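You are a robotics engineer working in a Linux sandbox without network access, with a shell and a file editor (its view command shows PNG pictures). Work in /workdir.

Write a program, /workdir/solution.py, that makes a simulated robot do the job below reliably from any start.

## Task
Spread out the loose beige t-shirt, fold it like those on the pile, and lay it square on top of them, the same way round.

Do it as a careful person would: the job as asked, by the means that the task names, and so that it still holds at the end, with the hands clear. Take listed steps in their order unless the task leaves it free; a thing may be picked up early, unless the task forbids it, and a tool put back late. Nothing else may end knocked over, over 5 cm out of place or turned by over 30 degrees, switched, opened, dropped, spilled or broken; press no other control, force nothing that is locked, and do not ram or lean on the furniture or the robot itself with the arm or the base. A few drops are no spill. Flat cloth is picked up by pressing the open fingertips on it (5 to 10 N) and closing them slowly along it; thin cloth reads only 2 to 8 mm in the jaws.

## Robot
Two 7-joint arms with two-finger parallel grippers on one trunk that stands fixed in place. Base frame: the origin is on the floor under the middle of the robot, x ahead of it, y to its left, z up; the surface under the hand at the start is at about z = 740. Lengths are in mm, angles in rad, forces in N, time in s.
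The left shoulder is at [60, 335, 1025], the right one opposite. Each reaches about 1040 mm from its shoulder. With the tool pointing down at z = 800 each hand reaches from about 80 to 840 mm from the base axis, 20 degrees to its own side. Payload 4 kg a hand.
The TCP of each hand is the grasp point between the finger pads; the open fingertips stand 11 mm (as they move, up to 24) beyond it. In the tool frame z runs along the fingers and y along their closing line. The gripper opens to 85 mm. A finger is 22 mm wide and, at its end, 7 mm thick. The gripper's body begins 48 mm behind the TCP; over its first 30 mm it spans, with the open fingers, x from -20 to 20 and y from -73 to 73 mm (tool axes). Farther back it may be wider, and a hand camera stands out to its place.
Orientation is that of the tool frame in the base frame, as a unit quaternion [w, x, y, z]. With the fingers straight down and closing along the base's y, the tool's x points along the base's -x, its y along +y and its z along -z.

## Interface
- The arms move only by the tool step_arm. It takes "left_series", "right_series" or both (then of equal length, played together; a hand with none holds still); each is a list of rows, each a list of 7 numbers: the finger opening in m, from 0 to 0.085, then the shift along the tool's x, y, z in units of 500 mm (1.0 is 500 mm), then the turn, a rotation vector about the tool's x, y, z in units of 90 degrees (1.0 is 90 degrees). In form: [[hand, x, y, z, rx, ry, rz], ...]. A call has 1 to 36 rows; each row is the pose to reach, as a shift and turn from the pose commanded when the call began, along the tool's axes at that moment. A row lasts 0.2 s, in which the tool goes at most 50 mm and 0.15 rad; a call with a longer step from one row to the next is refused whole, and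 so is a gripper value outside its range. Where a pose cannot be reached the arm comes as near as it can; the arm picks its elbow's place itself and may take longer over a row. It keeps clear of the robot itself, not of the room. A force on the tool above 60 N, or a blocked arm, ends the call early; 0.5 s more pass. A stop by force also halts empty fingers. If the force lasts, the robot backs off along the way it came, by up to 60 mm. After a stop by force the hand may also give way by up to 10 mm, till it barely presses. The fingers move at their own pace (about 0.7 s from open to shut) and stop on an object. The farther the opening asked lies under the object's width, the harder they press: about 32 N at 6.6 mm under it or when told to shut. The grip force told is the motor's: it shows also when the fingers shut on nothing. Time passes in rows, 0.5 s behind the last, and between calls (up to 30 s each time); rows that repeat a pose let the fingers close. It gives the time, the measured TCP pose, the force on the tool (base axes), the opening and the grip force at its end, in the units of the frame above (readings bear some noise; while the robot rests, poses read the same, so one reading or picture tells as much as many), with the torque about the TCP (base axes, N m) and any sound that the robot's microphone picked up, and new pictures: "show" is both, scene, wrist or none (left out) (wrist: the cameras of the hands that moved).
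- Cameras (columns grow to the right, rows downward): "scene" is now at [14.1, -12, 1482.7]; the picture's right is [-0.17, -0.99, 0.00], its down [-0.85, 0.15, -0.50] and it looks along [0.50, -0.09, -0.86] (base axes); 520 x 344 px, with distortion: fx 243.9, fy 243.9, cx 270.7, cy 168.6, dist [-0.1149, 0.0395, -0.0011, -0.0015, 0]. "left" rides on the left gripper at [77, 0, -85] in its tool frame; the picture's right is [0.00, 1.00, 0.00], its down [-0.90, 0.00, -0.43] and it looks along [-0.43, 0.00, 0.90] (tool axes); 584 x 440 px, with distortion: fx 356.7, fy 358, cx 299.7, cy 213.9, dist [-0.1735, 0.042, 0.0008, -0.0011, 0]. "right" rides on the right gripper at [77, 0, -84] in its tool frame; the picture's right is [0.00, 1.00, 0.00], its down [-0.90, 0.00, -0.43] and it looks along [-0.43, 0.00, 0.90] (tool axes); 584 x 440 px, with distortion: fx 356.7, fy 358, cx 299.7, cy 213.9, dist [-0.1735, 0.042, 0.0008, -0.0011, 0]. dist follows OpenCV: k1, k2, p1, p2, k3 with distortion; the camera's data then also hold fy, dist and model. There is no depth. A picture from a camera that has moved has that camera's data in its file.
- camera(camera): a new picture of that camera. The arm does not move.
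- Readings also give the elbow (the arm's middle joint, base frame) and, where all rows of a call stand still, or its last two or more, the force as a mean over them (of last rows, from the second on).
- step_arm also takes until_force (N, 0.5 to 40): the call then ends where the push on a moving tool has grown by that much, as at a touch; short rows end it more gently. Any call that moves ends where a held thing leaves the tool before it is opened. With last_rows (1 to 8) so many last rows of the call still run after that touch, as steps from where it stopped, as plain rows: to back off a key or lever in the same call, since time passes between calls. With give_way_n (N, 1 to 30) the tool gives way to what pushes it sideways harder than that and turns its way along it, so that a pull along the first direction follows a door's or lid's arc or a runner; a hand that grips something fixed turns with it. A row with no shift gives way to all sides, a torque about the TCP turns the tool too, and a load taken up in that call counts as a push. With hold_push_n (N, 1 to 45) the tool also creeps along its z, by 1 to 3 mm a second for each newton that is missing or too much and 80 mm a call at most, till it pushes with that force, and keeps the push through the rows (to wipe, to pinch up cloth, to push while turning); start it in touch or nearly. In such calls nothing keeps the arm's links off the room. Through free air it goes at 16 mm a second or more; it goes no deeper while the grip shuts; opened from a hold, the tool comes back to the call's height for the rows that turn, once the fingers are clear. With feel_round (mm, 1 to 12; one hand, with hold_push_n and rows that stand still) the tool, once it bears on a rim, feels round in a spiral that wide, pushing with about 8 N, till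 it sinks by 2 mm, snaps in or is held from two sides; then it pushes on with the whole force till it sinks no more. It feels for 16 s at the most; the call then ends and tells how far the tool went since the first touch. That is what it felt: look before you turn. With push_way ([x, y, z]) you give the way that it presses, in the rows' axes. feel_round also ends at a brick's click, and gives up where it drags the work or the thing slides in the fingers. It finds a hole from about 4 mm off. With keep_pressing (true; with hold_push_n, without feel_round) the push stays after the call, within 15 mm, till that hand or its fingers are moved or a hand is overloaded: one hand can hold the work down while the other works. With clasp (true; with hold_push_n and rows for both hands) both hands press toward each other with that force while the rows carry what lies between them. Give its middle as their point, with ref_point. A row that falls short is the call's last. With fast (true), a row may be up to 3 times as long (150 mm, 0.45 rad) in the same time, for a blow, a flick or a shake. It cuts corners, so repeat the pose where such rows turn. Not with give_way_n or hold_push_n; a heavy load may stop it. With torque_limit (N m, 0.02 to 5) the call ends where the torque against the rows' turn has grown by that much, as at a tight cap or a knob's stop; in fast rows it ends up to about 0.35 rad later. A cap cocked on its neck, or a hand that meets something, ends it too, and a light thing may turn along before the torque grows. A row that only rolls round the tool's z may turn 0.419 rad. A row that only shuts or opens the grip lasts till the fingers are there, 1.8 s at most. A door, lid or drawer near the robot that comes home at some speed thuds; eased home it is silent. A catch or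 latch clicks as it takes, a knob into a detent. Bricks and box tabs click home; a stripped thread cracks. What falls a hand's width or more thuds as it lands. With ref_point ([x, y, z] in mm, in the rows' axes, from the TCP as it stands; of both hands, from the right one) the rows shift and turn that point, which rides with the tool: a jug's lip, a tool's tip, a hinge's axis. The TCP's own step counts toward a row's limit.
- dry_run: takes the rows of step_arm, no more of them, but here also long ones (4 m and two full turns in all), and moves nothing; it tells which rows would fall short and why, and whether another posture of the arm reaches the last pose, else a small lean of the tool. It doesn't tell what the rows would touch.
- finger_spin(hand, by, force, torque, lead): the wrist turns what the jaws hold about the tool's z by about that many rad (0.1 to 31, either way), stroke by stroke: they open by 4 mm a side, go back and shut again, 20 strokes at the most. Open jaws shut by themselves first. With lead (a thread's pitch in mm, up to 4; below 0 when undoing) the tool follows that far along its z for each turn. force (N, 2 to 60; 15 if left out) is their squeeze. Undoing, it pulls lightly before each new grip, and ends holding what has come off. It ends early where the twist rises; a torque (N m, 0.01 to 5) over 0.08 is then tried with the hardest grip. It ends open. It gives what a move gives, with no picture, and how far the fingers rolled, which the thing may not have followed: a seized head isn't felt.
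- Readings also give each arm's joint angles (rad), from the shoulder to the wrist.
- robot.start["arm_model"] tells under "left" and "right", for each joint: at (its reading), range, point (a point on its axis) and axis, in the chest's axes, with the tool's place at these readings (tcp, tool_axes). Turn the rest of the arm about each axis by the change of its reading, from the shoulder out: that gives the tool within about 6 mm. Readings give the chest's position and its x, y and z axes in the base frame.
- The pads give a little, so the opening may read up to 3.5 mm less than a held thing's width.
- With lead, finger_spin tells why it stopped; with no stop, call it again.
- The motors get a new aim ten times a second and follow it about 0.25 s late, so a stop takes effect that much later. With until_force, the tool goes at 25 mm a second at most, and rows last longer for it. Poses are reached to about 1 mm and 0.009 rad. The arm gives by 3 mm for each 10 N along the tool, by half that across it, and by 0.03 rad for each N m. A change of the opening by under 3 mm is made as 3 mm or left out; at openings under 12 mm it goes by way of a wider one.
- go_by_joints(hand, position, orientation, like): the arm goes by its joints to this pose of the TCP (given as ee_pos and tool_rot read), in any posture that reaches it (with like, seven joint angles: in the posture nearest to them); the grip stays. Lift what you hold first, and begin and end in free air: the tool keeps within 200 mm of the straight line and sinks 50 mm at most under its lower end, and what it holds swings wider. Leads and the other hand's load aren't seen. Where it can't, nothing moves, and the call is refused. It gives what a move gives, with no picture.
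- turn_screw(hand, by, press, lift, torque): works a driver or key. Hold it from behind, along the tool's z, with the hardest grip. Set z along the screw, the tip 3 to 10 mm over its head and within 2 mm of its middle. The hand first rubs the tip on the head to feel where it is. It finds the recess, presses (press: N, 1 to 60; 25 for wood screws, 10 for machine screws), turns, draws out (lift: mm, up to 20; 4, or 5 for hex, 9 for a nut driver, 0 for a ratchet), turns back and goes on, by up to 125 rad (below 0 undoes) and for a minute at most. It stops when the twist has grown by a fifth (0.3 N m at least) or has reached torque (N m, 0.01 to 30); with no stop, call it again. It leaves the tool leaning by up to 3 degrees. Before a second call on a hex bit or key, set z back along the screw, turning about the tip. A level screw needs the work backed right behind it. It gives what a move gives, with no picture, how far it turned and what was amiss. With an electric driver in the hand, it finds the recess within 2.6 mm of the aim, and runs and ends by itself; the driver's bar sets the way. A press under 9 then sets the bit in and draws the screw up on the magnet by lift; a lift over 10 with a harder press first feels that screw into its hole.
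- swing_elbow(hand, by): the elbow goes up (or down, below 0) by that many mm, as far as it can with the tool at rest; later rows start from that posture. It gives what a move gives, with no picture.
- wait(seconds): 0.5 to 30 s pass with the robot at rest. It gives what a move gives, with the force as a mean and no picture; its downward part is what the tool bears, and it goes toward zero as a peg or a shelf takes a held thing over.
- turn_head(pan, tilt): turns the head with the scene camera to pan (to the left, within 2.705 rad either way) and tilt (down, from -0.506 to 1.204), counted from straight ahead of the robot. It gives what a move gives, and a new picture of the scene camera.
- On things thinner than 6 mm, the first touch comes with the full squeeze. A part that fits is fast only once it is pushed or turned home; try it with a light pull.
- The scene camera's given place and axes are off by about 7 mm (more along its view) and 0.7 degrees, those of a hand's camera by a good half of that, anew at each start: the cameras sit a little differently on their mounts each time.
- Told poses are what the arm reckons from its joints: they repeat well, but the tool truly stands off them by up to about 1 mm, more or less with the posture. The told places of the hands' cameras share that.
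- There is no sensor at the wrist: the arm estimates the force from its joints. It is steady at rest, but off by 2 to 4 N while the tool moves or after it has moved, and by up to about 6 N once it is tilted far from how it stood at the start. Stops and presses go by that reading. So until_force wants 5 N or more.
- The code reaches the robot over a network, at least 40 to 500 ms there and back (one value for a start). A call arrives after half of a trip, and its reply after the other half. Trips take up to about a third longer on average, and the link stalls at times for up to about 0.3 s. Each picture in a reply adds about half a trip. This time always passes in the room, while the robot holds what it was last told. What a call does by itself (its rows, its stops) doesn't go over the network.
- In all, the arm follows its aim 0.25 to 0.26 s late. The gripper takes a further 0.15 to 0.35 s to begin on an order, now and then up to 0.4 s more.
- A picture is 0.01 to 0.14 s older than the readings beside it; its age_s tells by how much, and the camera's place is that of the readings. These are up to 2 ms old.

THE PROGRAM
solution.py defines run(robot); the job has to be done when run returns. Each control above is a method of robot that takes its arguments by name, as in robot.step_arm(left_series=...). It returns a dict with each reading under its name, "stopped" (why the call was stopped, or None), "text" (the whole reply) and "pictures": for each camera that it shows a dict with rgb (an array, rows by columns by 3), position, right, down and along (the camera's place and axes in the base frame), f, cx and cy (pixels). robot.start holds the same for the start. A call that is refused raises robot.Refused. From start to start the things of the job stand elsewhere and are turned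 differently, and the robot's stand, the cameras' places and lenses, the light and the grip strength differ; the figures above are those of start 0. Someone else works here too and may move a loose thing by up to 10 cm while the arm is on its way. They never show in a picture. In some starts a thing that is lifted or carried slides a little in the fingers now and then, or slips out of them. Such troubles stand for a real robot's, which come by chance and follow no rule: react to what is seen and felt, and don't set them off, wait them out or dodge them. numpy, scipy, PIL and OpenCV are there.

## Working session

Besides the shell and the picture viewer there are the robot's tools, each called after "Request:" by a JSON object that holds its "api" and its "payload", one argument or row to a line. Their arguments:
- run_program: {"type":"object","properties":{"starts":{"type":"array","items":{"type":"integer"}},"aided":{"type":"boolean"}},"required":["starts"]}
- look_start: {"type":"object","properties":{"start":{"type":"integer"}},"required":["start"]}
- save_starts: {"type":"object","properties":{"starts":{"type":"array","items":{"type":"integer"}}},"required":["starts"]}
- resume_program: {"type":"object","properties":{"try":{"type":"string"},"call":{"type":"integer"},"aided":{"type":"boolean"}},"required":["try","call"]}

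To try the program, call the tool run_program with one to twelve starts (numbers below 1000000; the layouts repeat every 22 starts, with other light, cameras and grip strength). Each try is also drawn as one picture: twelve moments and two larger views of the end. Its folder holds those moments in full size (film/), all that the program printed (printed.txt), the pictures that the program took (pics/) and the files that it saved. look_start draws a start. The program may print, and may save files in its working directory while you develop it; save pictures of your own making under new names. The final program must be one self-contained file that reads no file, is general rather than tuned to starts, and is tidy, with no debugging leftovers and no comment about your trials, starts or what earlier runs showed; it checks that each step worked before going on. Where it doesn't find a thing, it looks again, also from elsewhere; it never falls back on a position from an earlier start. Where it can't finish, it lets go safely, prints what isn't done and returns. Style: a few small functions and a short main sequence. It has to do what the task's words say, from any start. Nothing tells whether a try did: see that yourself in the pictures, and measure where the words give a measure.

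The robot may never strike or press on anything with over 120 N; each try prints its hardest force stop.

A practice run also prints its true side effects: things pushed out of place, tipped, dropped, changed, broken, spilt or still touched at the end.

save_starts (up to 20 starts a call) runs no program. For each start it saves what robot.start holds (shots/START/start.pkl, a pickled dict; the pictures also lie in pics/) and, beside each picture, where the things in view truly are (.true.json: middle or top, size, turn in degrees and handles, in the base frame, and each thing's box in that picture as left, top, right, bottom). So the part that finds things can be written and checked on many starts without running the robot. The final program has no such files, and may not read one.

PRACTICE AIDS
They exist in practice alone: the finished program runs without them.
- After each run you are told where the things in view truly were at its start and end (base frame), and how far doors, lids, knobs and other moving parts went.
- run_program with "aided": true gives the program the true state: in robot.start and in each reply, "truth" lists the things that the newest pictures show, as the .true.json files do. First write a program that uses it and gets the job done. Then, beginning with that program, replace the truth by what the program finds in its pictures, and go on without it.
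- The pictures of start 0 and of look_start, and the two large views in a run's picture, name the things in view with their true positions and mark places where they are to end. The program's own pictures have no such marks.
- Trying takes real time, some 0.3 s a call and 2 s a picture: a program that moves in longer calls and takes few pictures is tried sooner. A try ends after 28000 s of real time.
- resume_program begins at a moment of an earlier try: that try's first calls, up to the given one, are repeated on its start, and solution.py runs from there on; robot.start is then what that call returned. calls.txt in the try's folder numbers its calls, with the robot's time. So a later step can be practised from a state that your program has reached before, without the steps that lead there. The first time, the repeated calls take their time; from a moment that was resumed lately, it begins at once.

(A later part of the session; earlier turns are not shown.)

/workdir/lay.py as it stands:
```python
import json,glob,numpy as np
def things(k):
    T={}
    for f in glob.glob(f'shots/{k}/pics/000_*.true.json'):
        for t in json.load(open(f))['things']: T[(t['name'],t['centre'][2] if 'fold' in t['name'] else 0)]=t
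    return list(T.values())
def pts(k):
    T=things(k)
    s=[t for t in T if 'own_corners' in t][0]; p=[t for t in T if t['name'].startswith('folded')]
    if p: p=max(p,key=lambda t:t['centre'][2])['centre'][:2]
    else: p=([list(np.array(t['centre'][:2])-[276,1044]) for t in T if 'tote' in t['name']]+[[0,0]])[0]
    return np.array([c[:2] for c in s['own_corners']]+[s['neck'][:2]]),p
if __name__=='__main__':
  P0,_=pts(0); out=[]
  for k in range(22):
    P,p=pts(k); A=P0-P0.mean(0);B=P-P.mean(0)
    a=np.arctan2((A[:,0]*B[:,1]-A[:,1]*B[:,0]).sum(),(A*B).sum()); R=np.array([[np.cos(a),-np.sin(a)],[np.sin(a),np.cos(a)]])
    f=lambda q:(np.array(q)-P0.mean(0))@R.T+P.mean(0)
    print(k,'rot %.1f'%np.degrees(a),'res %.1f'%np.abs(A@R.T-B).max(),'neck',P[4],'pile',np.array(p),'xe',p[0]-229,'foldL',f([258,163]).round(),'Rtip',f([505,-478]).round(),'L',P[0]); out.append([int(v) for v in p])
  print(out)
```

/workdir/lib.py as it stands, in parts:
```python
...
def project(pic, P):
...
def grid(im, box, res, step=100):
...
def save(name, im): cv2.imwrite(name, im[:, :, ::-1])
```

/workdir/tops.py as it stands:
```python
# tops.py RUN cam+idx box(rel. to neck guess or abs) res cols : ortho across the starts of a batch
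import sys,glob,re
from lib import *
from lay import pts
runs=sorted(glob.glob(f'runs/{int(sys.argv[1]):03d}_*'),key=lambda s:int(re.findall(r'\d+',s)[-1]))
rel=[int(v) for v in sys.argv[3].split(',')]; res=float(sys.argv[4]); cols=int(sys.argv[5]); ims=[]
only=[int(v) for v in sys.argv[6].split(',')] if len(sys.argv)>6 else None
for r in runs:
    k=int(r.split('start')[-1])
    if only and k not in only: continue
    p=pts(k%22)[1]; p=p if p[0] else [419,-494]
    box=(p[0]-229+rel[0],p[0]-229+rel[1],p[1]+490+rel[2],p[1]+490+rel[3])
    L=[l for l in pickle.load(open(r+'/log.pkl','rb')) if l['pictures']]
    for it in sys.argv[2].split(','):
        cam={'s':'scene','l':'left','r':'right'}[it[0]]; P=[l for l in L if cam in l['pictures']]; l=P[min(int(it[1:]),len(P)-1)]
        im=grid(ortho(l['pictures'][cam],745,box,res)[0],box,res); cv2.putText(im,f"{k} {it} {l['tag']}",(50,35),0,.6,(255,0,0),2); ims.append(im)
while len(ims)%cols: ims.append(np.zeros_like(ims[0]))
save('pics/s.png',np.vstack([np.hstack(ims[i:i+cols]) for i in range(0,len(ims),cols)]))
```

View /workdir/pics/a.png

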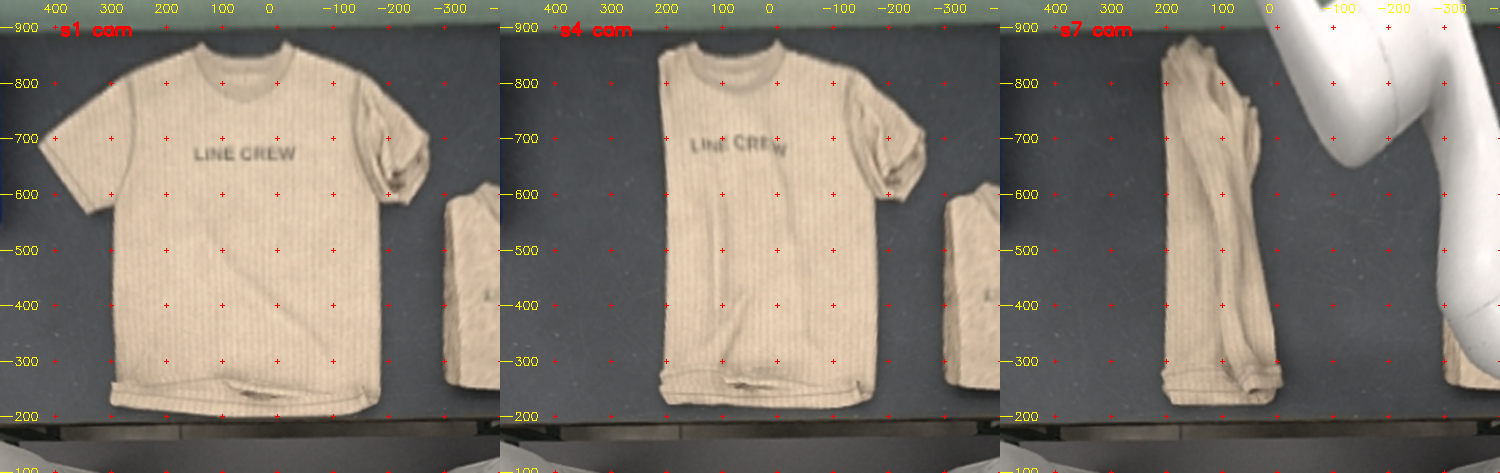

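View /workdir/pics/s.png

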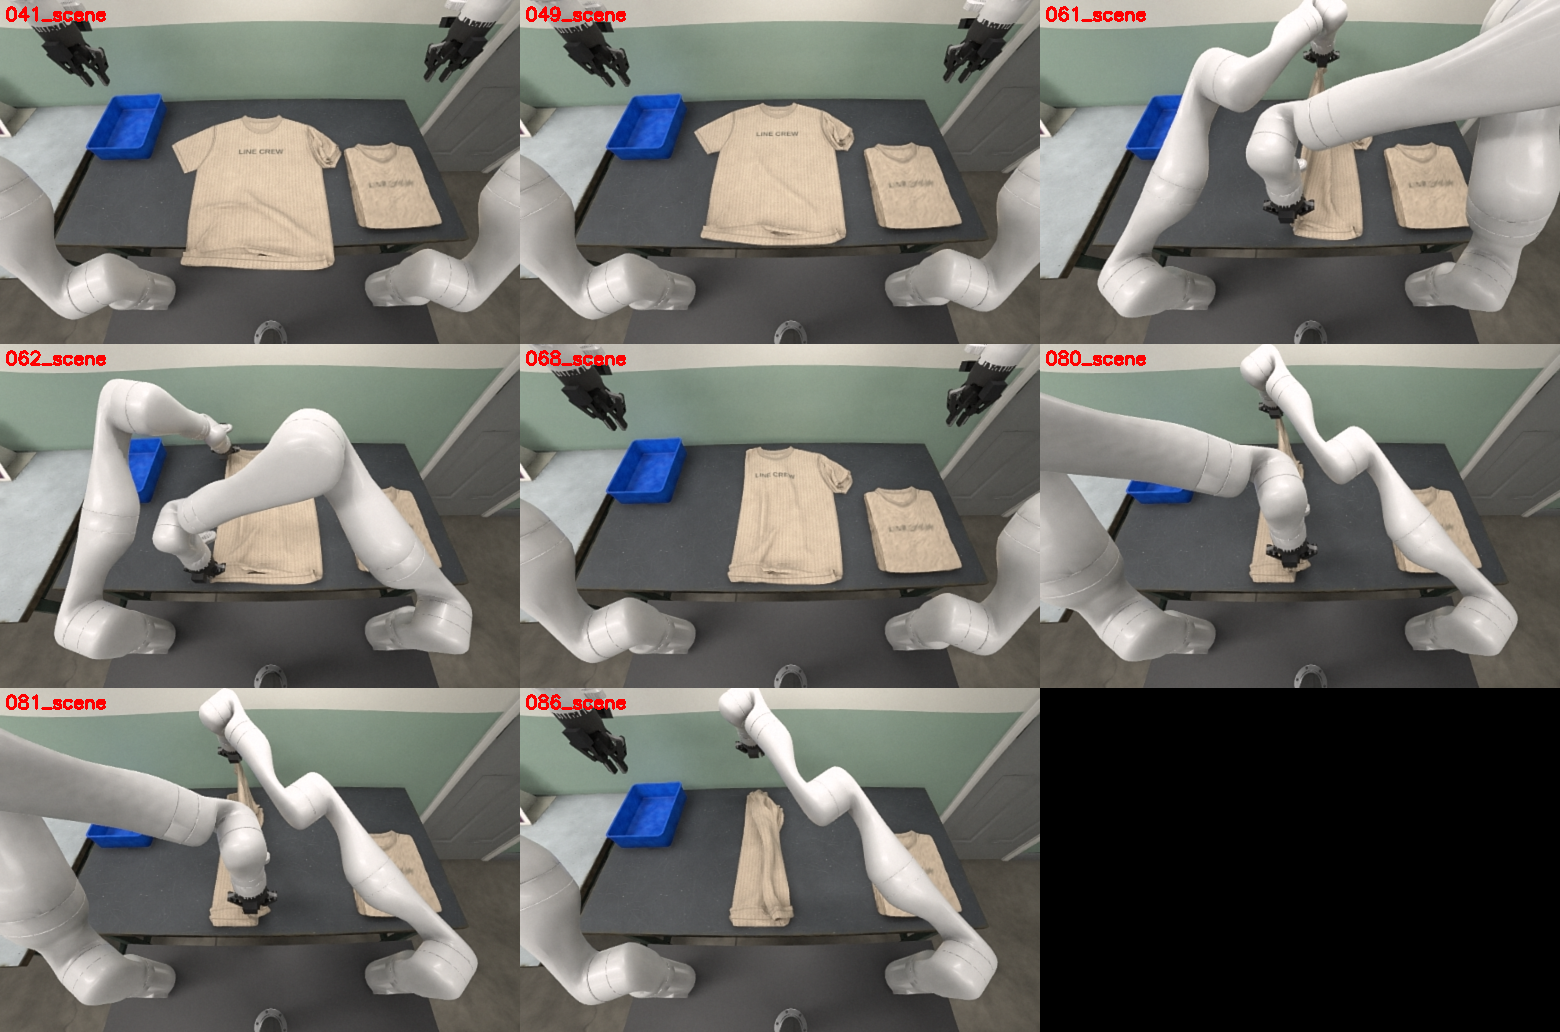

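```bash
cd /workdir && cat e7.py && python tops.py 11 s-1 -120,730,-420,480 2.4 4 && grep -h VARIANT runs/011_start{0,1,2,3,4,5,6,7,8,9,10,11}/log.txt | tr '\n' ';'
```

```text
def run(robot):
    a=Arms(robot)
    try:
        t=thing(robot.start); k=layout(robot); pile=PILES[k]; xe=pile[0]-229; yc=pile[1]+465
        sv=k%3; anchor=k%2; force=[2.5,5][(k//2)%2]; diag=k//6
        print('VARIANT',sv,anchor,force,diag,file=LOG)
        ready(a); a.head(0,1.0)
        o,th=frame(t); F=lambda p:o+rot2(th)@np.array(p,float); goal=np.array([xe+650,yc])
        drag(a,{'left':(-54,200),'right':(-45,-140)},o,th,goal)
        park(a); t=thing(a.cam()); o,th=frame(t); print('frame',o-goal,th,file=LOG)
        # sleeve
        p,y0,end,y1=[((-226,-156),180-15,(-150,-358),180+51),((-226,-180),90-9,(-200,-335),90-9-113),((-222,-152),90-9,(-178,-352),90-9-113)][sv]
        if sv: y0+=180; y1+=180
        q=ori(y0+th); p=F(p); gap=.04
        a.hover({'right':(p,q)},gap,z=752); light(a,'right',p,q,gap,4,3,z=752,steps=1)
        S=a.pos('right'); E=np.array([*F(end),770])
        a.path({'right':[((S+E)/2+[0,0,105],ori(th+(y0+y1)/2,15,30)),(E,ori(th+y1,30,30))]},step=30,tag='flip')
        a.grip(['right'],[.04]); a.by({'right':[-15,-25,3]},step=15); park(a,['right']); t=thing(a.cam())
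        # hem
        L,R=np.array(t['own_corners'])[:2,:2]; e=unit(L-R); n=np.array([e[1],-e[0]]); yaw=az(n)
        TR=(R+e*14-n*14,ori(180+yaw+35,58,yaw+35)) if diag else (R+e*14-n*18,ori(180+yaw,42,yaw))
        TL=(L-e*20-n*30,ori(180+yaw,20,yaw))
        a.hover({'left':TL,'right':TR},.05); a.pinch({'right':TR})
        S=a.pos('right'); a.path({'right':[(S+[0,0,20],None),(S+[*(e*50-n*30),20],None),(S+[*(e*50-n*30),8],None)]},step=20,tag='slack',hold=2)
        if anchor: a.grip(['right'],[0]*6,keep_pressing=True,tag='anchor',**pushkw(a,['right'],12))
        a.grip(['left'],[.015]); down(a,{'left':TL},.015,748); kw=pushkw(a,['left'],force)
        a.grip(['left'],[.015]*5,tag='press',**kw); a.by({'left':[*(e*50),0]},step=10,tag='slide',**kw)
        a.by({'left':[-30,0,110]},tag='up',gap=.05,show='wrist')
        L2=np.array(thing(a.o)['own_corners'][0][:2]); print('slid',L2-L,np.array(thing(a.o)['own_corners'][3])-t['own_corners'][3],file=LOG)
        TL=(L2-e*15-n*12,ori(270+yaw)); a.hover({'left':TL},.05); a.pinch({'left':TL})
        S={h:a.pos(h) for h in HANDS}; E={'left':np.array([*F((-672,225)),772]),'right':np.array([*F((-668,-225)),772])}
        M={'left':np.array([*F((-390,260)),985]),'right':np.array([*F((-300,-190)),1100])}
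        yr0=180+yaw+35*diag; yr1=180+th+(180 if not diag else 145)
        def wp(s):
            P={h:S[h]+(M[h]-S[h])*2*s if s<=.5 else M[h]+(E[h]-M[h])*(2*s-1) for h in HANDS}
            lr=np.interp(s,[0,.5,1],[58 if diag else 42,5,-30]); tw=np.interp(s,[0,.5,1],[yaw+35*diag,10,0])
            return {'left':(P['left'],ori(270+yaw+(th-yaw)*s,np.interp(s,[0,.5,1],[0,0,-30]),0)),'right':(P['right'],ori(yr0+(yr1-yr0)*s,lr,tw))}
        a.go(wp(.2),step=35,tag='peel',show='both')
        B=[wp(s) for s in(.35,.5,.65,.8,1)]
        a.path({h:[b[h] for b in B] for h in HANDS},step=40,turn=.14,tag='unfold',show='scene')
        a.grip(HANDS,[.04]); a.by({h:[-30,0,0] for h in HANDS},step=15,tag='sweep')
        a.path({h:[(a.pos(h)+[0,0,80],None),(np.array([450,400*(1 if h=='left' else -1),1050]),ori(270))] for h in HANDS},tag='away')
        park(a); a.cam()
    finally: a.dump()
VARIANT 0 0 2.5 0;VARIANT 1 1 2.5 0;VARIANT 2 0 5 0;VARIANT 0 1 5 0;VARIANT 1 0 2.5 0;VARIANT 2 1 2.5 0;VARIANT 0 0 5 1;VARIANT 1 1 5 1;VARIANT 2 0 2.5 1;VARIANT 0 1 2.5 1;VARIANT 1 0 5 1;VARIANT 2 1 5 1;
```

View /workdir/pics/s.png

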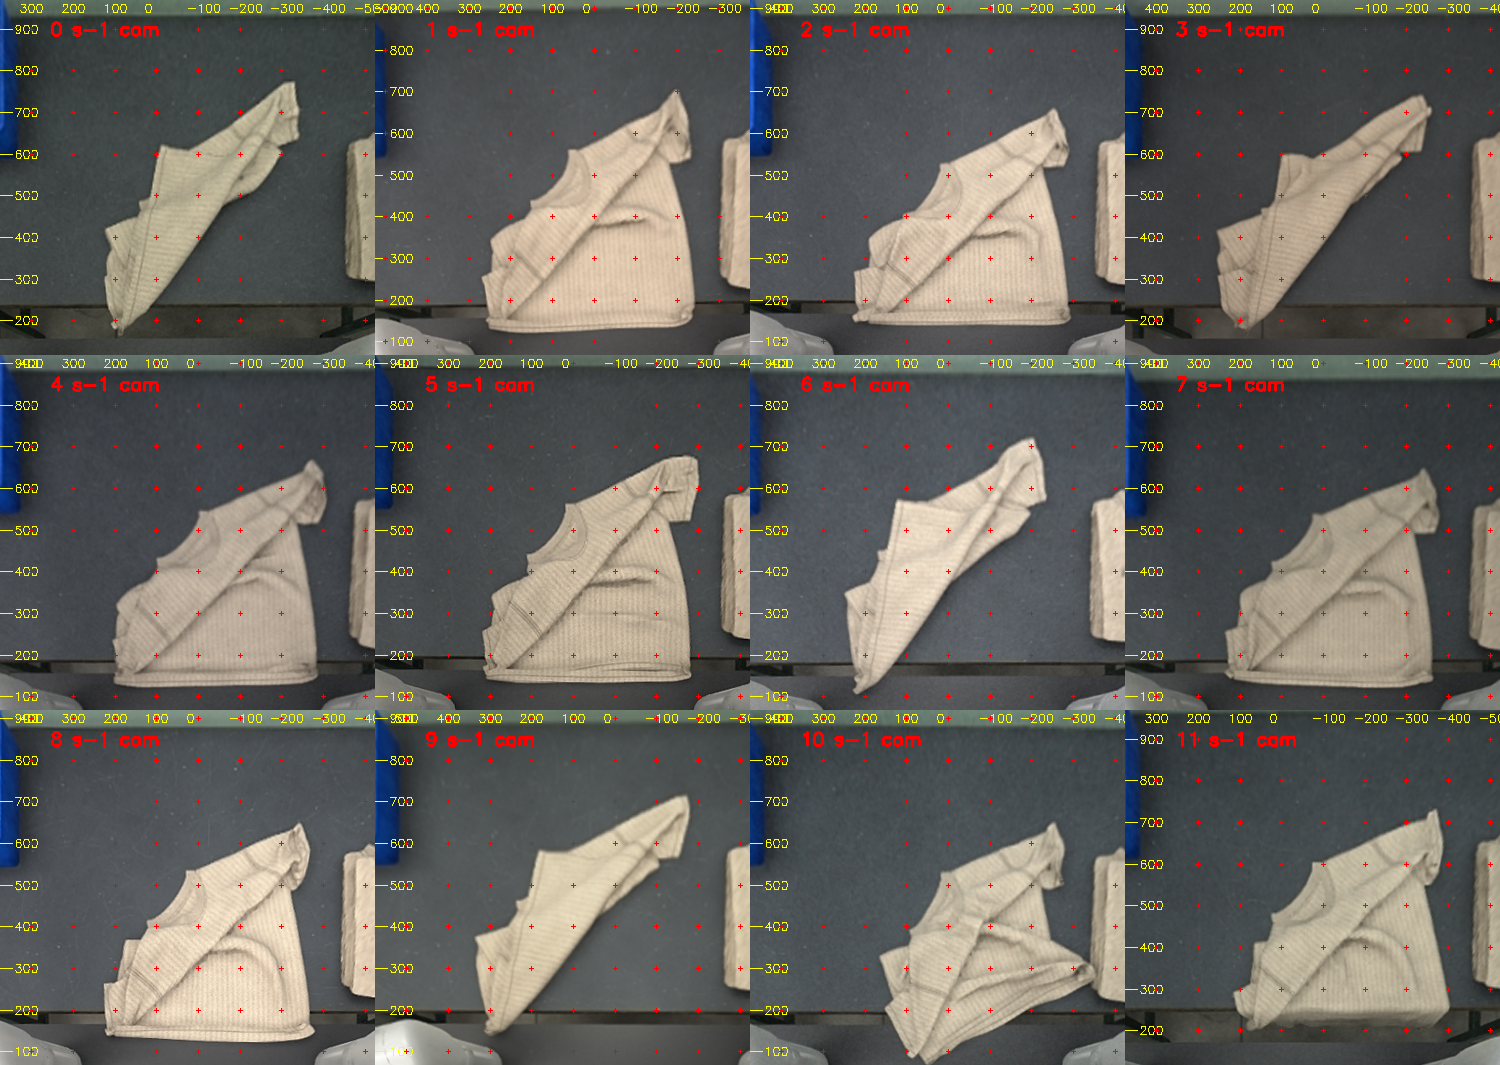

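```bash
cd /workdir && grep -h -i -B1 "force on\|stopped\|above 60\|block" runs/012_start9/log.txt runs/012_start11/log.txt | cut -c1-330 | head -12; grep -h "unfold" runs/012_start{0,1,2,3,9,11}/log.txt | cut -c1-330; python - <<'EOF'
import pickle,numpy as np
s=pickle.load(open('shots/1/start.pkl','rb'))
print(s.keys()); print(s['arm_model']['left']); print({k:(v if k!='rgb' else v.shape) for k,v in s['pictures']['left'].items()})
EOF
```

```text
frame [ -2.51152437 -29.16982308] 8.232596770257151
[21] unfold t=55.5 real=92 l:[190, 200, 785] F[-0.6, -3.3, 0.5] g3.5 r:[264, -247, 795] F[-0.2, -0.8, 0.5] g0.0 stopped in row 24 (right hand): the force on the tool passed its limit at 60 N (the readings are from after the stop); the commanded pose is now the measured one stops so far: 1, the hardest at 60 N
--
[30] light t=77.9 real=1 l:[560, 479, 1120] F[1.0, -0.2, 0.6] g50.0 r:[418, -355, 770] F[-1.4, -0.4, 1.1] g0.0 
[31] flip t=81.2 real=3 l:[559, 479, 1120] F[1.2, 0.0, 0.8] g50.0 r:[554, -485, 803] F[-0.9, 0.8, 4.2] g0.0 stopped in row 10 (right hand): the force on the tool passed its limit at 65 N (the readings are from after the stop); the commanded pose is now the measured one stops so far: 1, the hardest at 65 N
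[24] unfold t=68.5 real=74 l:[264, 219, 818] F[2.0, 0.2, 1.5] g5.2 r:[158, -215, 860] F[-0.2, -1.4, -0.5] g3.0  right hand out of reach, approached as far as the arm can: row 25 (row 25: joint 4, 7 at its end (1 is at the shoulder); short by 21.0 mm and 0.017 rad)
[24] unfold t=64.0 real=77 l:[256, 432, 845] F[-0.2, -1.8, 0.2] g4.8 r:[88, 11, 874] F[0.9, 0.0, 0.6] g3.3  left hand out of reach, approached as far as the arm can: row 24 (row 24: joint 4 at its end (1 is at the shoulder); short by 9.0 mm and 0.017 rad)
[24] unfold t=76.1 real=106 l:[182, 359, 790] F[1.1, -1.6, -1.3] g4.0 r:[10, -60, 780] F[1.4, 1.3, 0.4] g3.2  left hand out of reach, approached as far as the arm can: row 27 (row 27: the arm would meet the robot's body; short by 29.0 mm and 0.087 rad) right hand out of reach, approached as far as the arm can: row 27 (row 27: th
[24] unfold t=60.3 real=82 l:[213, 294, 786] F[0.6, -1.5, 0.8] g5.4 r:[134, -148, 822] F[-1.9, -1.2, 0.6] g4.1  right hand out of reach, approached as far as the arm can: row 26 (row 26: joint 4, 7 at its end (1 is at the shoulder); short by 39.0 mm and 0.035 rad)
[21] unfold t=55.5 real=92 l:[190, 200, 785] F[-0.6, -3.3, 0.5] g3.5 r:[264, -247, 795] F[-0.2, -0.8, 0.5] g0.0 stopped in row 24 (right hand): the force on the tool passed its limit at 60 N (the readings are from after the stop); the commanded pose is now the measured one stops so far: 1, the hardest at 60 N
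[21] unfold t=60.6 real=111 l:[237, 156, 819] F[0.4, -1.5, 1.4] g3.1 r:[197, -294, 859] F[-0.7, 1.1, 0.3] g1.8  right hand out of reach, approached as far as the arm can: row 24 (row 24: joint 4, 7 at its end (1 is at the shoulder); short by 18.0 mm and 0.017 rad)
dict_keys(['stopped', 'text', 't', 'left_ee_pos', 'left_tool_rot', 'left_force', 'left_moment', 'left_finger_gap', 'left_gripper_force', 'left_joint angles', 'left_elbow', 'right_ee_pos', 'right_tool_rot', 'right_force', 'right_moment', 'right_finger_gap', 'right_gripper_force', 'right_joint angles', 'right_elbow', 'chest position', 'chest axes', 'head pan, tilt', 'pictures', 'arm_model'])
{'at': [0.42953, 0.47246, 0.73147, 1.57429, -0.33057, 1.22138, -2.77926], 'range': [[-3.05433, 3.05433], [-2.19911, 2.19911], [-3.05433, 3.05433], [0.03491, 2.53073], [-3.05433, 3.05433], [-2.04204, 2.04204], [-3.05433, 3.05433]], 'point': [[60.0, 330.0, -128.4], [62.2, 334.9, 0.0], [151.9, 300.8, 187.3], [240.5, 255.0, 372.7], [425.2, 318.3, 299.5], [518.4, 353.3, 263.3], [518.6, 353.0, 95.9]], 'axis': [[0.0, 0.0, -1.0], [0.4165, 0.9091, 0.0], [0.4138, -0.1896, 0.8904], [-0.2308, 0.9243, 0.304], [0.8792, 0.332, -0.3419], [-0.3536, 0.9354, -0.0011], [0.0008, -0.0008, -1.0]], 'slides': [False, False, False, False, False, False, False], 'tcp': [518.7, 352.9, -46.2], 'tool_axes': [[-1.0, 0.0009, -0.0008], [0.0009, 1.0, -0.0008], [0.0008, -0.0008, -1.0]]}
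{'position': array([ 441.9,  353.4, 1064.6]), 'right': array([ 0.0013,  1.    , -0.0017]), 'down': array([ 9.028e-01, -5.000e-04,  4.302e-01]), 'along': array([ 0.4302, -0.0022, -0.9028]), 'f': 356.7, 'cx': 299.7, 'cy': 213.9, 'fy': 358.0, 'dist': array([-0.1735,  0.042 ,  0.0008, -0.0011,  0.    ]), 'model': 'radial', 'age_s': 0.028, 'rgb': (440, 584, 3)}
```

```bash
cd /workdir && cat > v2.py <<'EOF'
from lib import *
import lay,json
def rot2(a): a=np.radians(a); return np.array([[np.cos(a),-np.sin(a)],[np.sin(a),np.cos(a)]])
P0=np.array([[486,284],[712,-157],[431,-213],[531,272],[656,-93]],float)-[656,-93]
def frame(P):
    A=P0-P0.mean(0);B=P-P.mean(0)
    a=np.degrees(np.arctan2((A[:,0]*B[:,1]-A[:,1]*B[:,0]).sum(),(A*B).sum()))
    return P.mean(0)-rot2(a)@P0.mean(0),a
def shirtview(pic,o,th,box,res,z=745):
    xs=np.arange(box[1],box[0],-res); ys=np.arange(box[3],box[2],-res); X,Y=np.meshgrid(xs,ys,indexing='ij')
    P=np.stack([X,Y],-1)@rot2(th).T+o
    u,v=project(pic,np.concatenate([P,np.full(X.shape+(1,),z)],-1))
    return cv2.remap(pic['rgb'],u.astype(np.float32),v.astype(np.float32),cv2.INTER_CUBIC)
if __name__=='__main__':
    box=(-440,100,-300,420); res=1.0; ims=[]
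    best={'left':[],'right':[]}
    for k in range(22):
        s=pickle.load(open(f'shots/{k}/start.pkl','rb')); o,th=frame(lay.pts(k)[0])
        for c,tgt in(('left',(-280,300)),('right',(-150,-150))):
            im=shirtview(s['pictures'][c],o,th,box,res)
            p=o+rot2(th)@tgt; u,v=project(s['pictures'][c],[*p,745]); best[c].append((np.hypot(u-300,v-200),k,im))
    for c in best:
        d,k,im=min(best[c],key=lambda t:t[0]); print(c,k,d); ims.append(grid(im,box,res,50))
    save('pics/s.png',np.hstack(ims))
EOF
python v2.py
```

```text
left 11 120.43516480240052
right 2 12.18558979902741
```

View /workdir/pics/s.png

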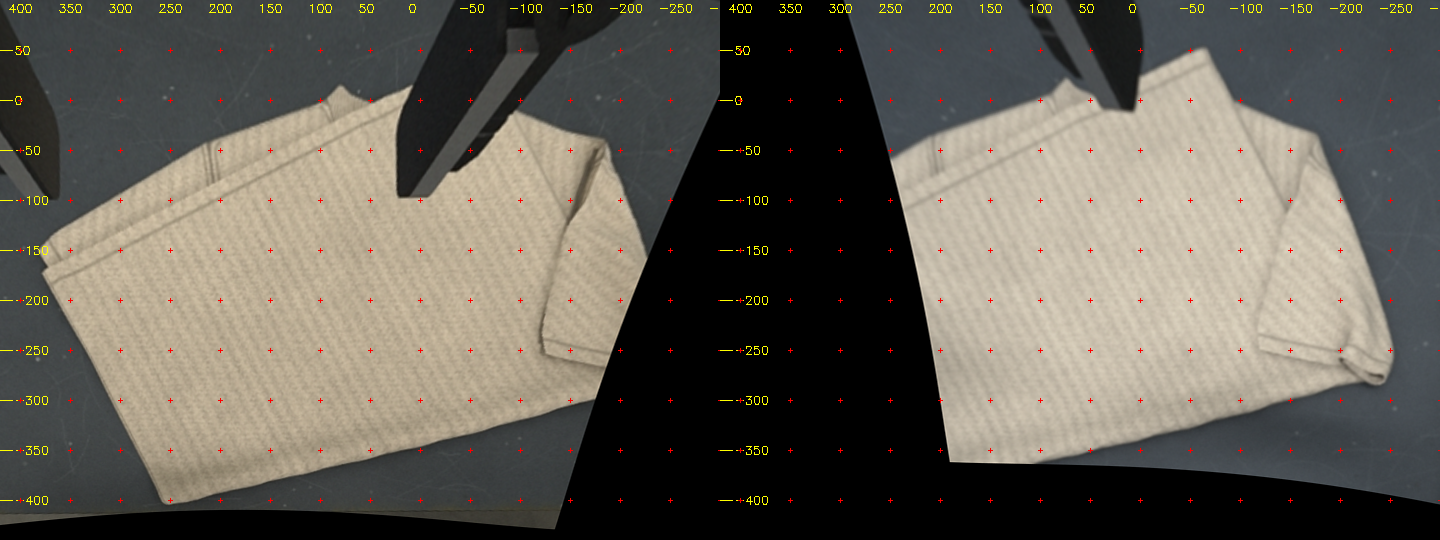

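```bash
cd /workdir && cat > base2.py <<'EOF'
import numpy as np, pickle, time, cv2
from scipy.spatial.transform import Rotation as Rot
LOG=open('log.txt','w')
HANDS=('left','right'); SIDE={'left':1,'right':-1}
DOWN = Rot.from_quat([0,1,0,0])
def log(*a): print(*a,file=LOG,flush=True)
def rq(q): return Rot.from_quat([q[1],q[2],q[3],q[0]])
def wq(r): q=r.as_quat(); return [float(q[3]),*map(float,q[:3])]
def unit(v): return np.array(v,float)/np.linalg.norm(v)
def az(v): return np.degrees(np.arctan2(v[1],v[0]))
def dirv(a): return np.array([np.cos(np.radians(a)),np.sin(np.radians(a))])
def rot2(a): a=np.radians(a); return np.array([[np.cos(a),-np.sin(a)],[np.sin(a),np.cos(a)]])
def ori(yaw=180,lean=0,toward=0):
    a=np.radians(toward); ax=np.array([np.sin(a),-np.cos(a),0])
    return Rot.from_rotvec(ax*np.radians(lean))*Rot.from_euler('z',yaw,degrees=True)*DOWN
def shoulder(h): return np.array([60,335*SIDE[h],1025.])
def in_reach(h,p,q,lo=265,hi=708):
    d=p-shoulder(h); D=np.linalg.norm(d); u=d/D; z=q.apply([0,0,1]); phi=np.arccos(np.clip(z@u,-1,1))
    bound=lambda r:np.arccos(np.clip((D*D+310**2-r*r)/(620*D),-1,1))
    return Rot.from_rotvec(unit(np.cross(z,u))*(phi-np.clip(phi,bound(lo),bound(hi))))*q
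def level(h,p,yaw,lean=0):
    """tool over p that leans only about its closing line, as little beyond `lean` as reach allows"""
    P=np.array([*p[:2],770.])
    for l in sorted(range(-60,61,2),key=lambda l:abs(l-lean)):
        q=ori(yaw,l,yaw-180)
        if all(270<np.linalg.norm(P+[0,0,dz]-310*q.apply([0,0,1])-shoulder(h))<700 for dz in(0,40)): return q
    return ori(yaw,lean,yaw-180)
class Arms:
    def __init__(s,robot):
        s.r=robot; s.o=robot.start; s.gap={h:(0.085 if s.o[h+'_finger_gap']>80 else 0.0 if s.o[h+'_finger_gap']<14 else s.o[h+'_finger_gap']/1000) for h in HANDS}; s.n=0; s.log=[]; s.dry=False
    def pos(s,h): return np.array(s.o[h+'_ee_pos'],float)
    def rot(s,h): return rq(s.o[h+'_tool_rot'])
    def note(s,o,t0,tag=''):
        s.o=o; s.n+=1
        keep=[l for l in o['text'].split('\n') if not any(k in l for k in('mean force','stopped in','_pos','_rot','_force:','_moment','_gap','angles','elbow:','chest','head pan','allow')) and not l.startswith('t: ')]
        log(f"[{s.n}] {tag} t={o['t']} real={time.time()-t0:.0f}",*[f"{h[0]}:{np.round(s.pos(h)).astype(int).tolist()} F{np.round(o[h+'_force']).astype(int).tolist()} g{o[h+'_finger_gap']} j{o[h+'_joint angles'][6]:.1f}" for h in HANDS],o['stopped'] or '',*keep)
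        s.log.append({k:o.get(k) for k in('t','pictures','truth')}|{'tag':tag})
        return o
    def rows(s,h,poses):
        p0,q0=s.pos(h),s.rot(h)
        return [[float(s.gap[h]),*map(float,q0.inv().apply(p-p0)/500),*map(float,(q0.inv()*q).as_rotvec()/(np.pi/2))] for p,q in poses]
    def path(s,W,step=45,turn=0.135,gap=None,tag='',show='none',hold=0,**kw):
        cur={h:(s.pos(h),s.rot(h)) for h in W}; last=dict(cur); out=[]
        far=lambda A,B:max(max(np.linalg.norm(A[h][0]-B[h][0])/step,(A[h][1].inv()*B[h][1]).magnitude()/turn) for h in W)
        for k in range(len(next(iter(W.values())))):
            nx={h:(np.array(W[h][k][0],float),W[h][k][1] if W[h][k][1] is not None else cur[h][1]) for h in W}
            def at(u):
                P={h:cur[h][0]+(nx[h][0]-cur[h][0])*u for h in W}
                return {h:(P[h],in_reach(h,P[h],cur[h][1]*Rot.from_rotvec((cur[h][1].inv()*nx[h][1]).as_rotvec()*u))) for h in W}
            u=0; du=1/np.ceil(max(1,far(cur,nx)))
            while u<1-1e-9:
                d=min(du,1-u)
                while far(last,at(u+d))>1.03 and d>1e-4: d*=.7
                u+=d; last=at(u); out.append(last)
            cur=nx
        out+=[out[-1]]*hold; n=len(out)
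        if gap is not None:
            for h in W: s.gap[h]=gap
        i=0
        while i<n:
            j=min([n,i+36]+[k for k in range(i+1,n) if any((s.rot(h).inv()*out[k][h][1]).magnitude()>2.8 for h in W)])
            t0=time.time()
            o=s.r.step_arm(show=show if j==n else 'none',**{h+'_series':s.rows(h,[r[h] for r in out[i:j]]) for h in W},**kw)
            s.note(o,t0,tag); i=j
            if o['stopped'] or 'out of reach' in o['text']: raise RuntimeError(tag)
        return o
    def go(s,T,**kw): return s.path({h:[T[h] if isinstance(T[h],tuple) else (T[h],None)] for h in T},**kw)
    def by(s,D,**kw): return s.go({h:(s.pos(h)+D[h],None) for h in D},**kw)
    def grip(s,hands,gaps,tag='grip',show='none',**kw):
        t0=time.time()
        o=s.r.step_arm(show=show,**{h+'_series':[[float(g),0,0,0,0,0,0] for g in gaps] for h in hands},**kw)
        for h in hands: s.gap[h]=gaps[-1]
        return s.note(o,t0,tag)
    def joints(s,h,p,q,like):
        t0=time.time(); o=s.r.go_by_joints(hand=h,position=list(map(float,p)),orientation=wq(q),like=like); s.note(o,t0,'joints')
    def head(s,pan,tilt,tag='head'):
        t0=time.time(); return s.note(s.r.turn_head(pan=pan,tilt=tilt),t0,tag)
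    def cam(s,c='scene',tag='cam'):
        o=s.r.camera(camera=c); s.log.append({k:o.get(k) for k in('t','pictures','truth')}|{'tag':tag}); s.n+=1
        for t in o.get('truth') or []:
            if 'own_corners' in t: log('   truth',tag,np.int_(t['own_corners']).tolist(),t['neck'],t['lies_open'],t['top_z'])
        return o
    def dump(s): pickle.dump(s.log,open('log.pkl','wb'))
def thing(o,name='beige t-shirt'): return [t for t in o['truth'] if t['name']==name][0]
CENTRES=[[467, -50], [452, 79], [466, 31], [502, 20], [511, 1], [422, 51], [465, 42], [485, 54], [439, 9], [461, 156], [464, 48], [466, -101], [475, 16], [508, -30], [476, -42], [480, 132], [432, 19], [500, 26], [490, -95], [446, 62], [491, -41], [448, 27]]
def layout(robot): return int(np.argmin(np.linalg.norm(np.array(CENTRES)-thing(robot.start)['centre'][:2],axis=1)))
PILES=[[469, -594], [419, -444], [419, -494], [469, -494], [419, -494], [419, -494], [419, -494], [419, -494], [419, -494], [419, -394], [419, -494], [469, -594], [419, -494], [419, -544], [419, -544], [419, -394], [419, -494], [419, -494], [469, -594], [419, -494], [419, -544], [419, -494]]
P0=np.array([[486,284],[712,-157],[431,-213],[531,272],[656,-93]],float)-[656,-93]
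def frame(t,idx=(0,1,2,3,4)):
    P=np.array([c[:2] for c in t['own_corners']]+[t['neck'][:2]])[list(idx)]; Q=P0[list(idx)]
    A=Q-Q.mean(0);B=P-P.mean(0)
    a=np.degrees(np.arctan2((A[:,0]*B[:,1]-A[:,1]*B[:,0]).sum(),(A*B).sum()))
    return P.mean(0)-rot2(a)@Q.mean(0),a
def over(p,q,z):
    return np.array([*(np.array(p[:2])-q.apply([0,0,8])[:2]),z])
def pushkw(a,H,f):
    if a.dry: return {}
    way=unit(np.mean([a.rot(h).inv().apply([0,0,-1]) for h in H],0))
    return dict(hold_push_n=float(max(1,f+np.mean([a.o[h+'_force'][2] for h in H]))),push_way=[float(v) for v in way])
def hover(a,T,gap,z=815,**kw): return a.go({h:(over(p,q,z+30*a.dry),q) for h,(p,q) in T.items()},gap=gap,tag='over',**kw)
def press(a,T,gap,f,z=771,rows=4):
    a.go({h:(over(p,q,z+30*a.dry),q) for h,(p,q) in T.items()},step=15,gap=gap,tag='down',hold=2); kw=pushkw(a,list(T),f)
    a.grip(list(T),[gap]*rows,tag='press',**kw); return kw
def pinch(a,T,gap=.05,f=7,**kw): a.grip(list(T),[0],tag='pinch',**press(a,T,gap,f,**kw))
def ready(a):
    for h in HANDS: a.joints(h,[450,330*SIDE[h],1000],ori(180),[0,0.6,0,1.4,0,1.1,0])
def park(a,hands=HANDS,**kw):
    a.path({h:[(a.pos(h)+[0,0,70],None),(np.array([560,480*SIDE[h],1120]),ori(180))] for h in hands},tag='away',**kw)
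def drag(a,pts,o,th,goal):
    F=lambda p,o,th:o+rot2(th)@np.array(p,float); q=ori(180,35,0)
    T={h:(F(pts[h],o,th),q) for h in HANDS}
    hover(a,T,0.04); kw=press(a,T,.04,6)
    a.by({h:[*(F(pts[h],goal,0)-T[h][0]),0] for h in HANDS},step=20,tag='drag',**kw)
EOF
cat > e11.py <<'EOF'
DRY=True
def run(robot):
    a=Arms(robot); a.dry=DRY; up=30*DRY
    try:
        t=thing(robot.start); k=layout(robot); pile=np.array(PILES[k],float); xe=pile[0]-229; yc=max(pile[1]+490,-70)
        sep=k%3; rel=(k//3)%2; ryaw=[90,330][(k//6)%2]; sweep=k%2
        log('VARIANT sep',sep,'rel',rel,'ryaw',ryaw,'sweep',sweep)
        ready(a); a.head(0,1.0)
        o,th=frame(t); F=lambda p:o+rot2(th)@np.array(p,float); goal=np.array([xe+640,yc])
        drag(a,{'left':(-54,200),'right':(-45,-140)},o,th,goal); park(a)
        t=thing(a.cam(tag='dragged')); o,th=frame(t) if not DRY else (goal,0); log('frame',o-goal,th)
        # sleeve
        T={'right':(F((-226,-156)),ori(165+th))}; hover(a,T,.04,show='wrist'); pinch(a,T,.04,4,z=774,rows=3)
        S=a.pos('right'); E=np.array([*F((-150,-356)),772+up])
        a.path({'right':[((S+E)/2+[0,0,105],ori(th+198,15,30)),(E,ori(th+231,30,30))]},step=30,tag='flip')
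        a.grip(['right'],[.04])
        if sweep: a.by({'right':[31,-25,0]},step=15)
        park(a,['right']); t=thing(a.cam(tag='sleeve'))
        if not DRY: o,th=frame(t,(0,1,3,4))
        log('frame',o-goal,th)
        # hem
        yaw=th+27; n=dirv(yaw); e=dirv(yaw+90); L,R=F((-170,377)),F((56,-64)); pr=R+e*28-n*17
        TR=(pr,level('right',pr,180+yaw,30))
        if sep==0:
            TL=(L-e*25-n*16,ori(180+yaw,20,yaw)); hover(a,{'left':TL,'right':TR},.03,show='wrist')
            pinch(a,{'left':TL},.03,3,z=772,rows=3); pinch(a,{'right':TR})
        else:
            TL=(F((-326,284)),ori(270+yaw)); hover(a,{'left':TL,'right':TR},.04,show='wrist')
            pinch(a,{'left':TL,'right':TR},.04)
            d,z=[0,(e*65-n*125,20),(e*85-n*70,40)][sep]
            a.path({'left':[(a.pos('left')+[*(d*.15),z],None),(a.pos('left')+[*d,z],None)],'right':[(a.pos('right')+[*(d*.15),40],None),(a.pos('right')+[*d,90],None)]},step=20,tag='shift')
            a.grip(['left'],[.04]); a.by({'left':[30,0,150]},tag='look',show='wrist')
            if not DRY: L2=np.array(thing(a.o)['own_corners'][0][:2]); log('moved',rot2(-th)@(L2-o),np.array(thing(a.o)['own_corners'][3])-t['own_corners'][3])
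            else: L2=L+d
            TL=(L2-e*15-n*14,level('left',L2,270+yaw)); hover(a,{'left':TL},.05); pinch(a,{'left':TL})
        S={h:a.pos(h) for h in HANDS}; Q={h:a.rot(h) for h in HANDS}
        E={h:np.array([*F((-662+35*rel,226*SIDE[h])),780+55*rel+up]) for h in HANDS}
        for h in HANDS: E[h][0]=max(E[h][0],172)
        M={'left':np.array([*F((-410,260)),975]),'right':np.array([*F((-310,-190)),1085])}
        Y={'left':[270,180][sep==0]+th,'right':ryaw+th}; Y0={'left':[270,180][sep==0]+yaw,'right':180+yaw}
        a.go({h:(S[h]+(M[h]-S[h])*.3,None) for h in HANDS},step=35,tag='peel',show='wrist')
        a.path({h:[(M[h],ori((Y0[h]+Y[h])/2)),(E[h],ori(Y[h]))] for h in HANDS},step=40,tag='unfold')
        a.grip(HANDS,[.05])
        a.path({h:[(a.pos(h)+[0,0,80],None),(np.array([450,400*SIDE[h],1050]),ori(180+(Y[h]-180)/3))] for h in HANDS},tag='away')
        park(a); t=thing(a.cam(tag='unfolded'))
        def flat(t):
            C=np.array(t['own_corners'])[:,:2]; nk=np.array(t['neck'][:2]); return nk,az(nk-(C[0]+C[1])/2)
        o,th=flat(t) if not DRY else (goal,0); goal=np.array([xe+668,yc])
        if t['lies_open']<.8 and not DRY: return
        drag(a,{'left':(-60,170),'right':(-60,-170)},o,th,goal); park(a)
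        t=thing(a.cam(tag='spread')); o,th=flat(t) if not DRY else (goal,0); log('frame',o-goal,th)
        for far,near in(HANDS,HANDS[::-1]):
            s=SIDE[far]; P={far:F((-45,134*s)),near:F((-615,134*s))}; T={h:(P[h],level(h,P[h],180+th,35*(h==far))) for h in HANDS}
            a.go({near:([*P[near],900],T[near][1])},tag='near'); hover(a,T,.05); pinch(a,T)
            S={h:a.pos(h) for h in HANDS}; Q={h:a.rot(h) for h in HANDS}; H={far:230,near:135}
            wp=lambda h,u,v:(S[h]+[*(dirv(th+90)*-s*H[h]*u),H[h]*v],Q[h])
            a.path({h:[wp(h,.15,.25),wp(h,1,1),wp(h,1,.85),wp(h,0,.03)] for h in HANDS},step=32,tag='fold')
            a.grip(HANDS,[.025]); a.by({h:[0,0,90] for h in HANDS},tag='up'); park(a,[near]); park(a,[far]); t=thing(a.cam(tag='folded'))
        if not DRY: o=np.array(t['neck'][:2])
        T={'left':(F((-348,112)),ori(90+th,40,-90+th)),'right':(F((-348,-105)),ori(90+th))}
        hover(a,T,.05); pinch(a,{'left':T['left']}); pinch(a,{'right':T['right']})
        S={h:a.pos(h) for h in HANDS}; Q={h:a.rot(h) for h in HANDS}; c=F((-348,0)); off={h:np.array([*(rot2(-th)@(S[h][:2]-c)),0]) for h in HANDS}
        wp=lambda h,x,y,z:(np.array([x,y,z])+off[h],Q[h])
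        a.path({h:[wp(h,c[0]+30,c[1],850),wp(h,c[0]+100,c[1],1200)] for h in HANDS},tag='lift',step=35,show='scene')
        x0=pile[0]-186+5
        a.path({h:[wp(h,x0+330,pile[1]+150,1200),wp(h,x0+372,pile[1],1175)] for h in HANDS},tag='carry',step=30,hold=4,show='scene')
        a.path({h:[wp(h,x0+365,pile[1],1160),wp(h,x0,pile[1],812+up)] for h in HANDS},tag='lay',step=25)
        a.grip(HANDS,[.025]); a.by({h:[0,0,100] for h in HANDS},tag='up'); park(a,['left']); park(a,['right']); a.cam(tag='end')
        a.go({'right':([pile[0]-120,pile[1],1130],ori(180))},tag='look',show='wrist')
    except RuntimeError as e: log('ABORT',e)
    finally: a.dump()
EOF
cat base2.py e11.py > solution.py
```

```text
(no output)
```

Request:
{"api": "run_program", "payload": {
  "starts": [0,9,2,11],
  "aided": true
}}

```text
start 0: the program ran to its end; ended at 205 s after 74 calls; force stops 0; side effects: none; picture: runs/015_start0/film.png
truly, at the start (base frame, mm): beige t-shirt middle [467.0, -50.0, 745.0], its own corners (two of the hem, then the upper outer ends) [[486.0, 284.0, 748.0], [712.0, -157.0, 742.0], [431.0, -213.0, 752.0], [531.0, 272.0, 741.0]], the middle of its top edge [656.0, -93.0, 742.0], 54% lying open; folded beige t-shirt middle [469.0, -594.0, 769.0], turned -89.0 degrees; folded beige t-shirt middle [486.0, -589.0, 749.0], turned -91.0 degrees; blue laundry tote middle [745.0, 450.0, 782.0], turned 0.0 degrees
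truly, at the end (base frame, mm): beige t-shirt middle [467.0, -50.0, 745.0], its own corners (two of the hem, then the upper outer ends) [[486.0, 284.0, 748.0], [712.0, -157.0, 742.0], [431.0, -213.0, 752.0], [531.0, 272.0, 741.0]], the middle of its top edge [656.0, -93.0, 742.0], 54% lying open; folded beige t-shirt middle [469.0, -594.0, 769.0], turned -89.0 degrees; folded beige t-shirt middle [486.0, -589.0, 749.0], turned -91.0 degrees; blue laundry tote middle [745.0, 450.0, 782.0], turned 0.0 degrees

start 9: the program ran to its end; ended at 187 s after 75 calls; force stops 0; side effects: none; picture: runs/015_start9/film.png
truly, at the start (base frame, mm): beige t-shirt middle [461.0, 156.0, 745.0], its own corners (two of the hem, then the upper outer ends) [[478.0, 490.0, 748.0], [707.0, 50.0, 742.0], [426.0, -7.0, 752.0], [523.0, 478.0, 741.0]], the middle of its top edge [650.0, 114.0, 742.0], 54% lying open; blue laundry tote middle [695.0, 650.0, 782.0], turned 0.0 degrees; folded beige t-shirt middle [419.0, -394.0, 769.0], turned -89.0 degrees; folded beige t-shirt middle [436.0, -389.0, 749.0], turned -91.0 degrees
truly, at the end (base frame, mm): beige t-shirt middle [461.0, 156.0, 745.0], its own corners (two of the hem, then the upper outer ends) [[478.0, 490.0, 748.0], [707.0, 50.0, 742.0], [426.0, -7.0, 752.0], [523.0, 478.0, 741.0]], the middle of its top edge [650.0, 114.0, 742.0], 54% lying open; folded beige t-shirt middle [419.0, -394.0, 769.0], turned -89.0 degrees; folded beige t-shirt middle [436.0, -389.0, 749.0], turned -91.0 degrees; blue laundry tote middle [695.0, 650.0, 782.0], turned 0.0 degrees

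start 2: the program ran to its end; ended at 221 s after 78 calls; force stops 0; side effects: none; picture: runs/015_start2/film.png
truly, at the start (base frame, mm): beige t-shirt middle [466.0, 31.0, 745.0], its own corners (two of the hem, then the upper outer ends) [[445.0, 365.0, 748.0], [722.0, -46.0, 742.0], [449.0, -135.0, 752.0], [491.0, 358.0, 741.0]], the middle of its top edge [658.0, 11.0, 742.0], 54% lying open; folded beige t-shirt middle [419.0, -494.0, 769.0], turned -89.0 degrees
truly, at the end (base frame, mm): beige t-shirt middle [466.0, 31.0, 745.0], its own corners (two of the hem, then the upper outer ends) [[445.0, 365.0, 748.0], [722.0, -46.0, 742.0], [449.0, -135.0, 752.0], [491.0, 358.0, 741.0]], the middle of its top edge [658.0, 11.0, 742.0], 54% lying open; folded beige t-shirt middle [419.0, -494.0, 769.0], turned -89.0 degrees; blue laundry tote middle [695.0, 550.0, 782.0], turned 0.0 degrees; folded beige t-shirt middle [436.0, -489.0, 749.0], turned -91.0 degrees

start 11: the program ran to its end; ended at 78 s after 30 calls; force stops 0; side effects: none; picture: runs/015_start11/film.png
truly, at the start (base frame, mm): beige t-shirt middle [466.0, -101.0, 745.0], its own corners (two of the hem, then the upper outer ends) [[487.0, 233.0, 748.0], [711.0, -210.0, 742.0], [429.0, -264.0, 752.0], [532.0, 220.0, 741.0]], the middle of its top edge [655.0, -145.0, 742.0], 54% lying open; folded beige t-shirt middle [469.0, -594.0, 769.0], turned -89.0 degrees; folded beige t-shirt middle [486.0, -589.0, 749.0], turned -91.0 degrees
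truly, at the end (base frame, mm): beige t-shirt middle [466.0, -101.0, 745.0], its own corners (two of the hem, then the upper outer ends) [[487.0, 233.0, 748.0], [711.0, -210.0, 742.0], [429.0, -264.0, 752.0], [532.0, 220.0, 741.0]], the middle of its top edge [655.0, -145.0, 742.0], 54% lying open; blue laundry tote middle [738.0, 440.0, 782.0], turned 2.0 degrees
```

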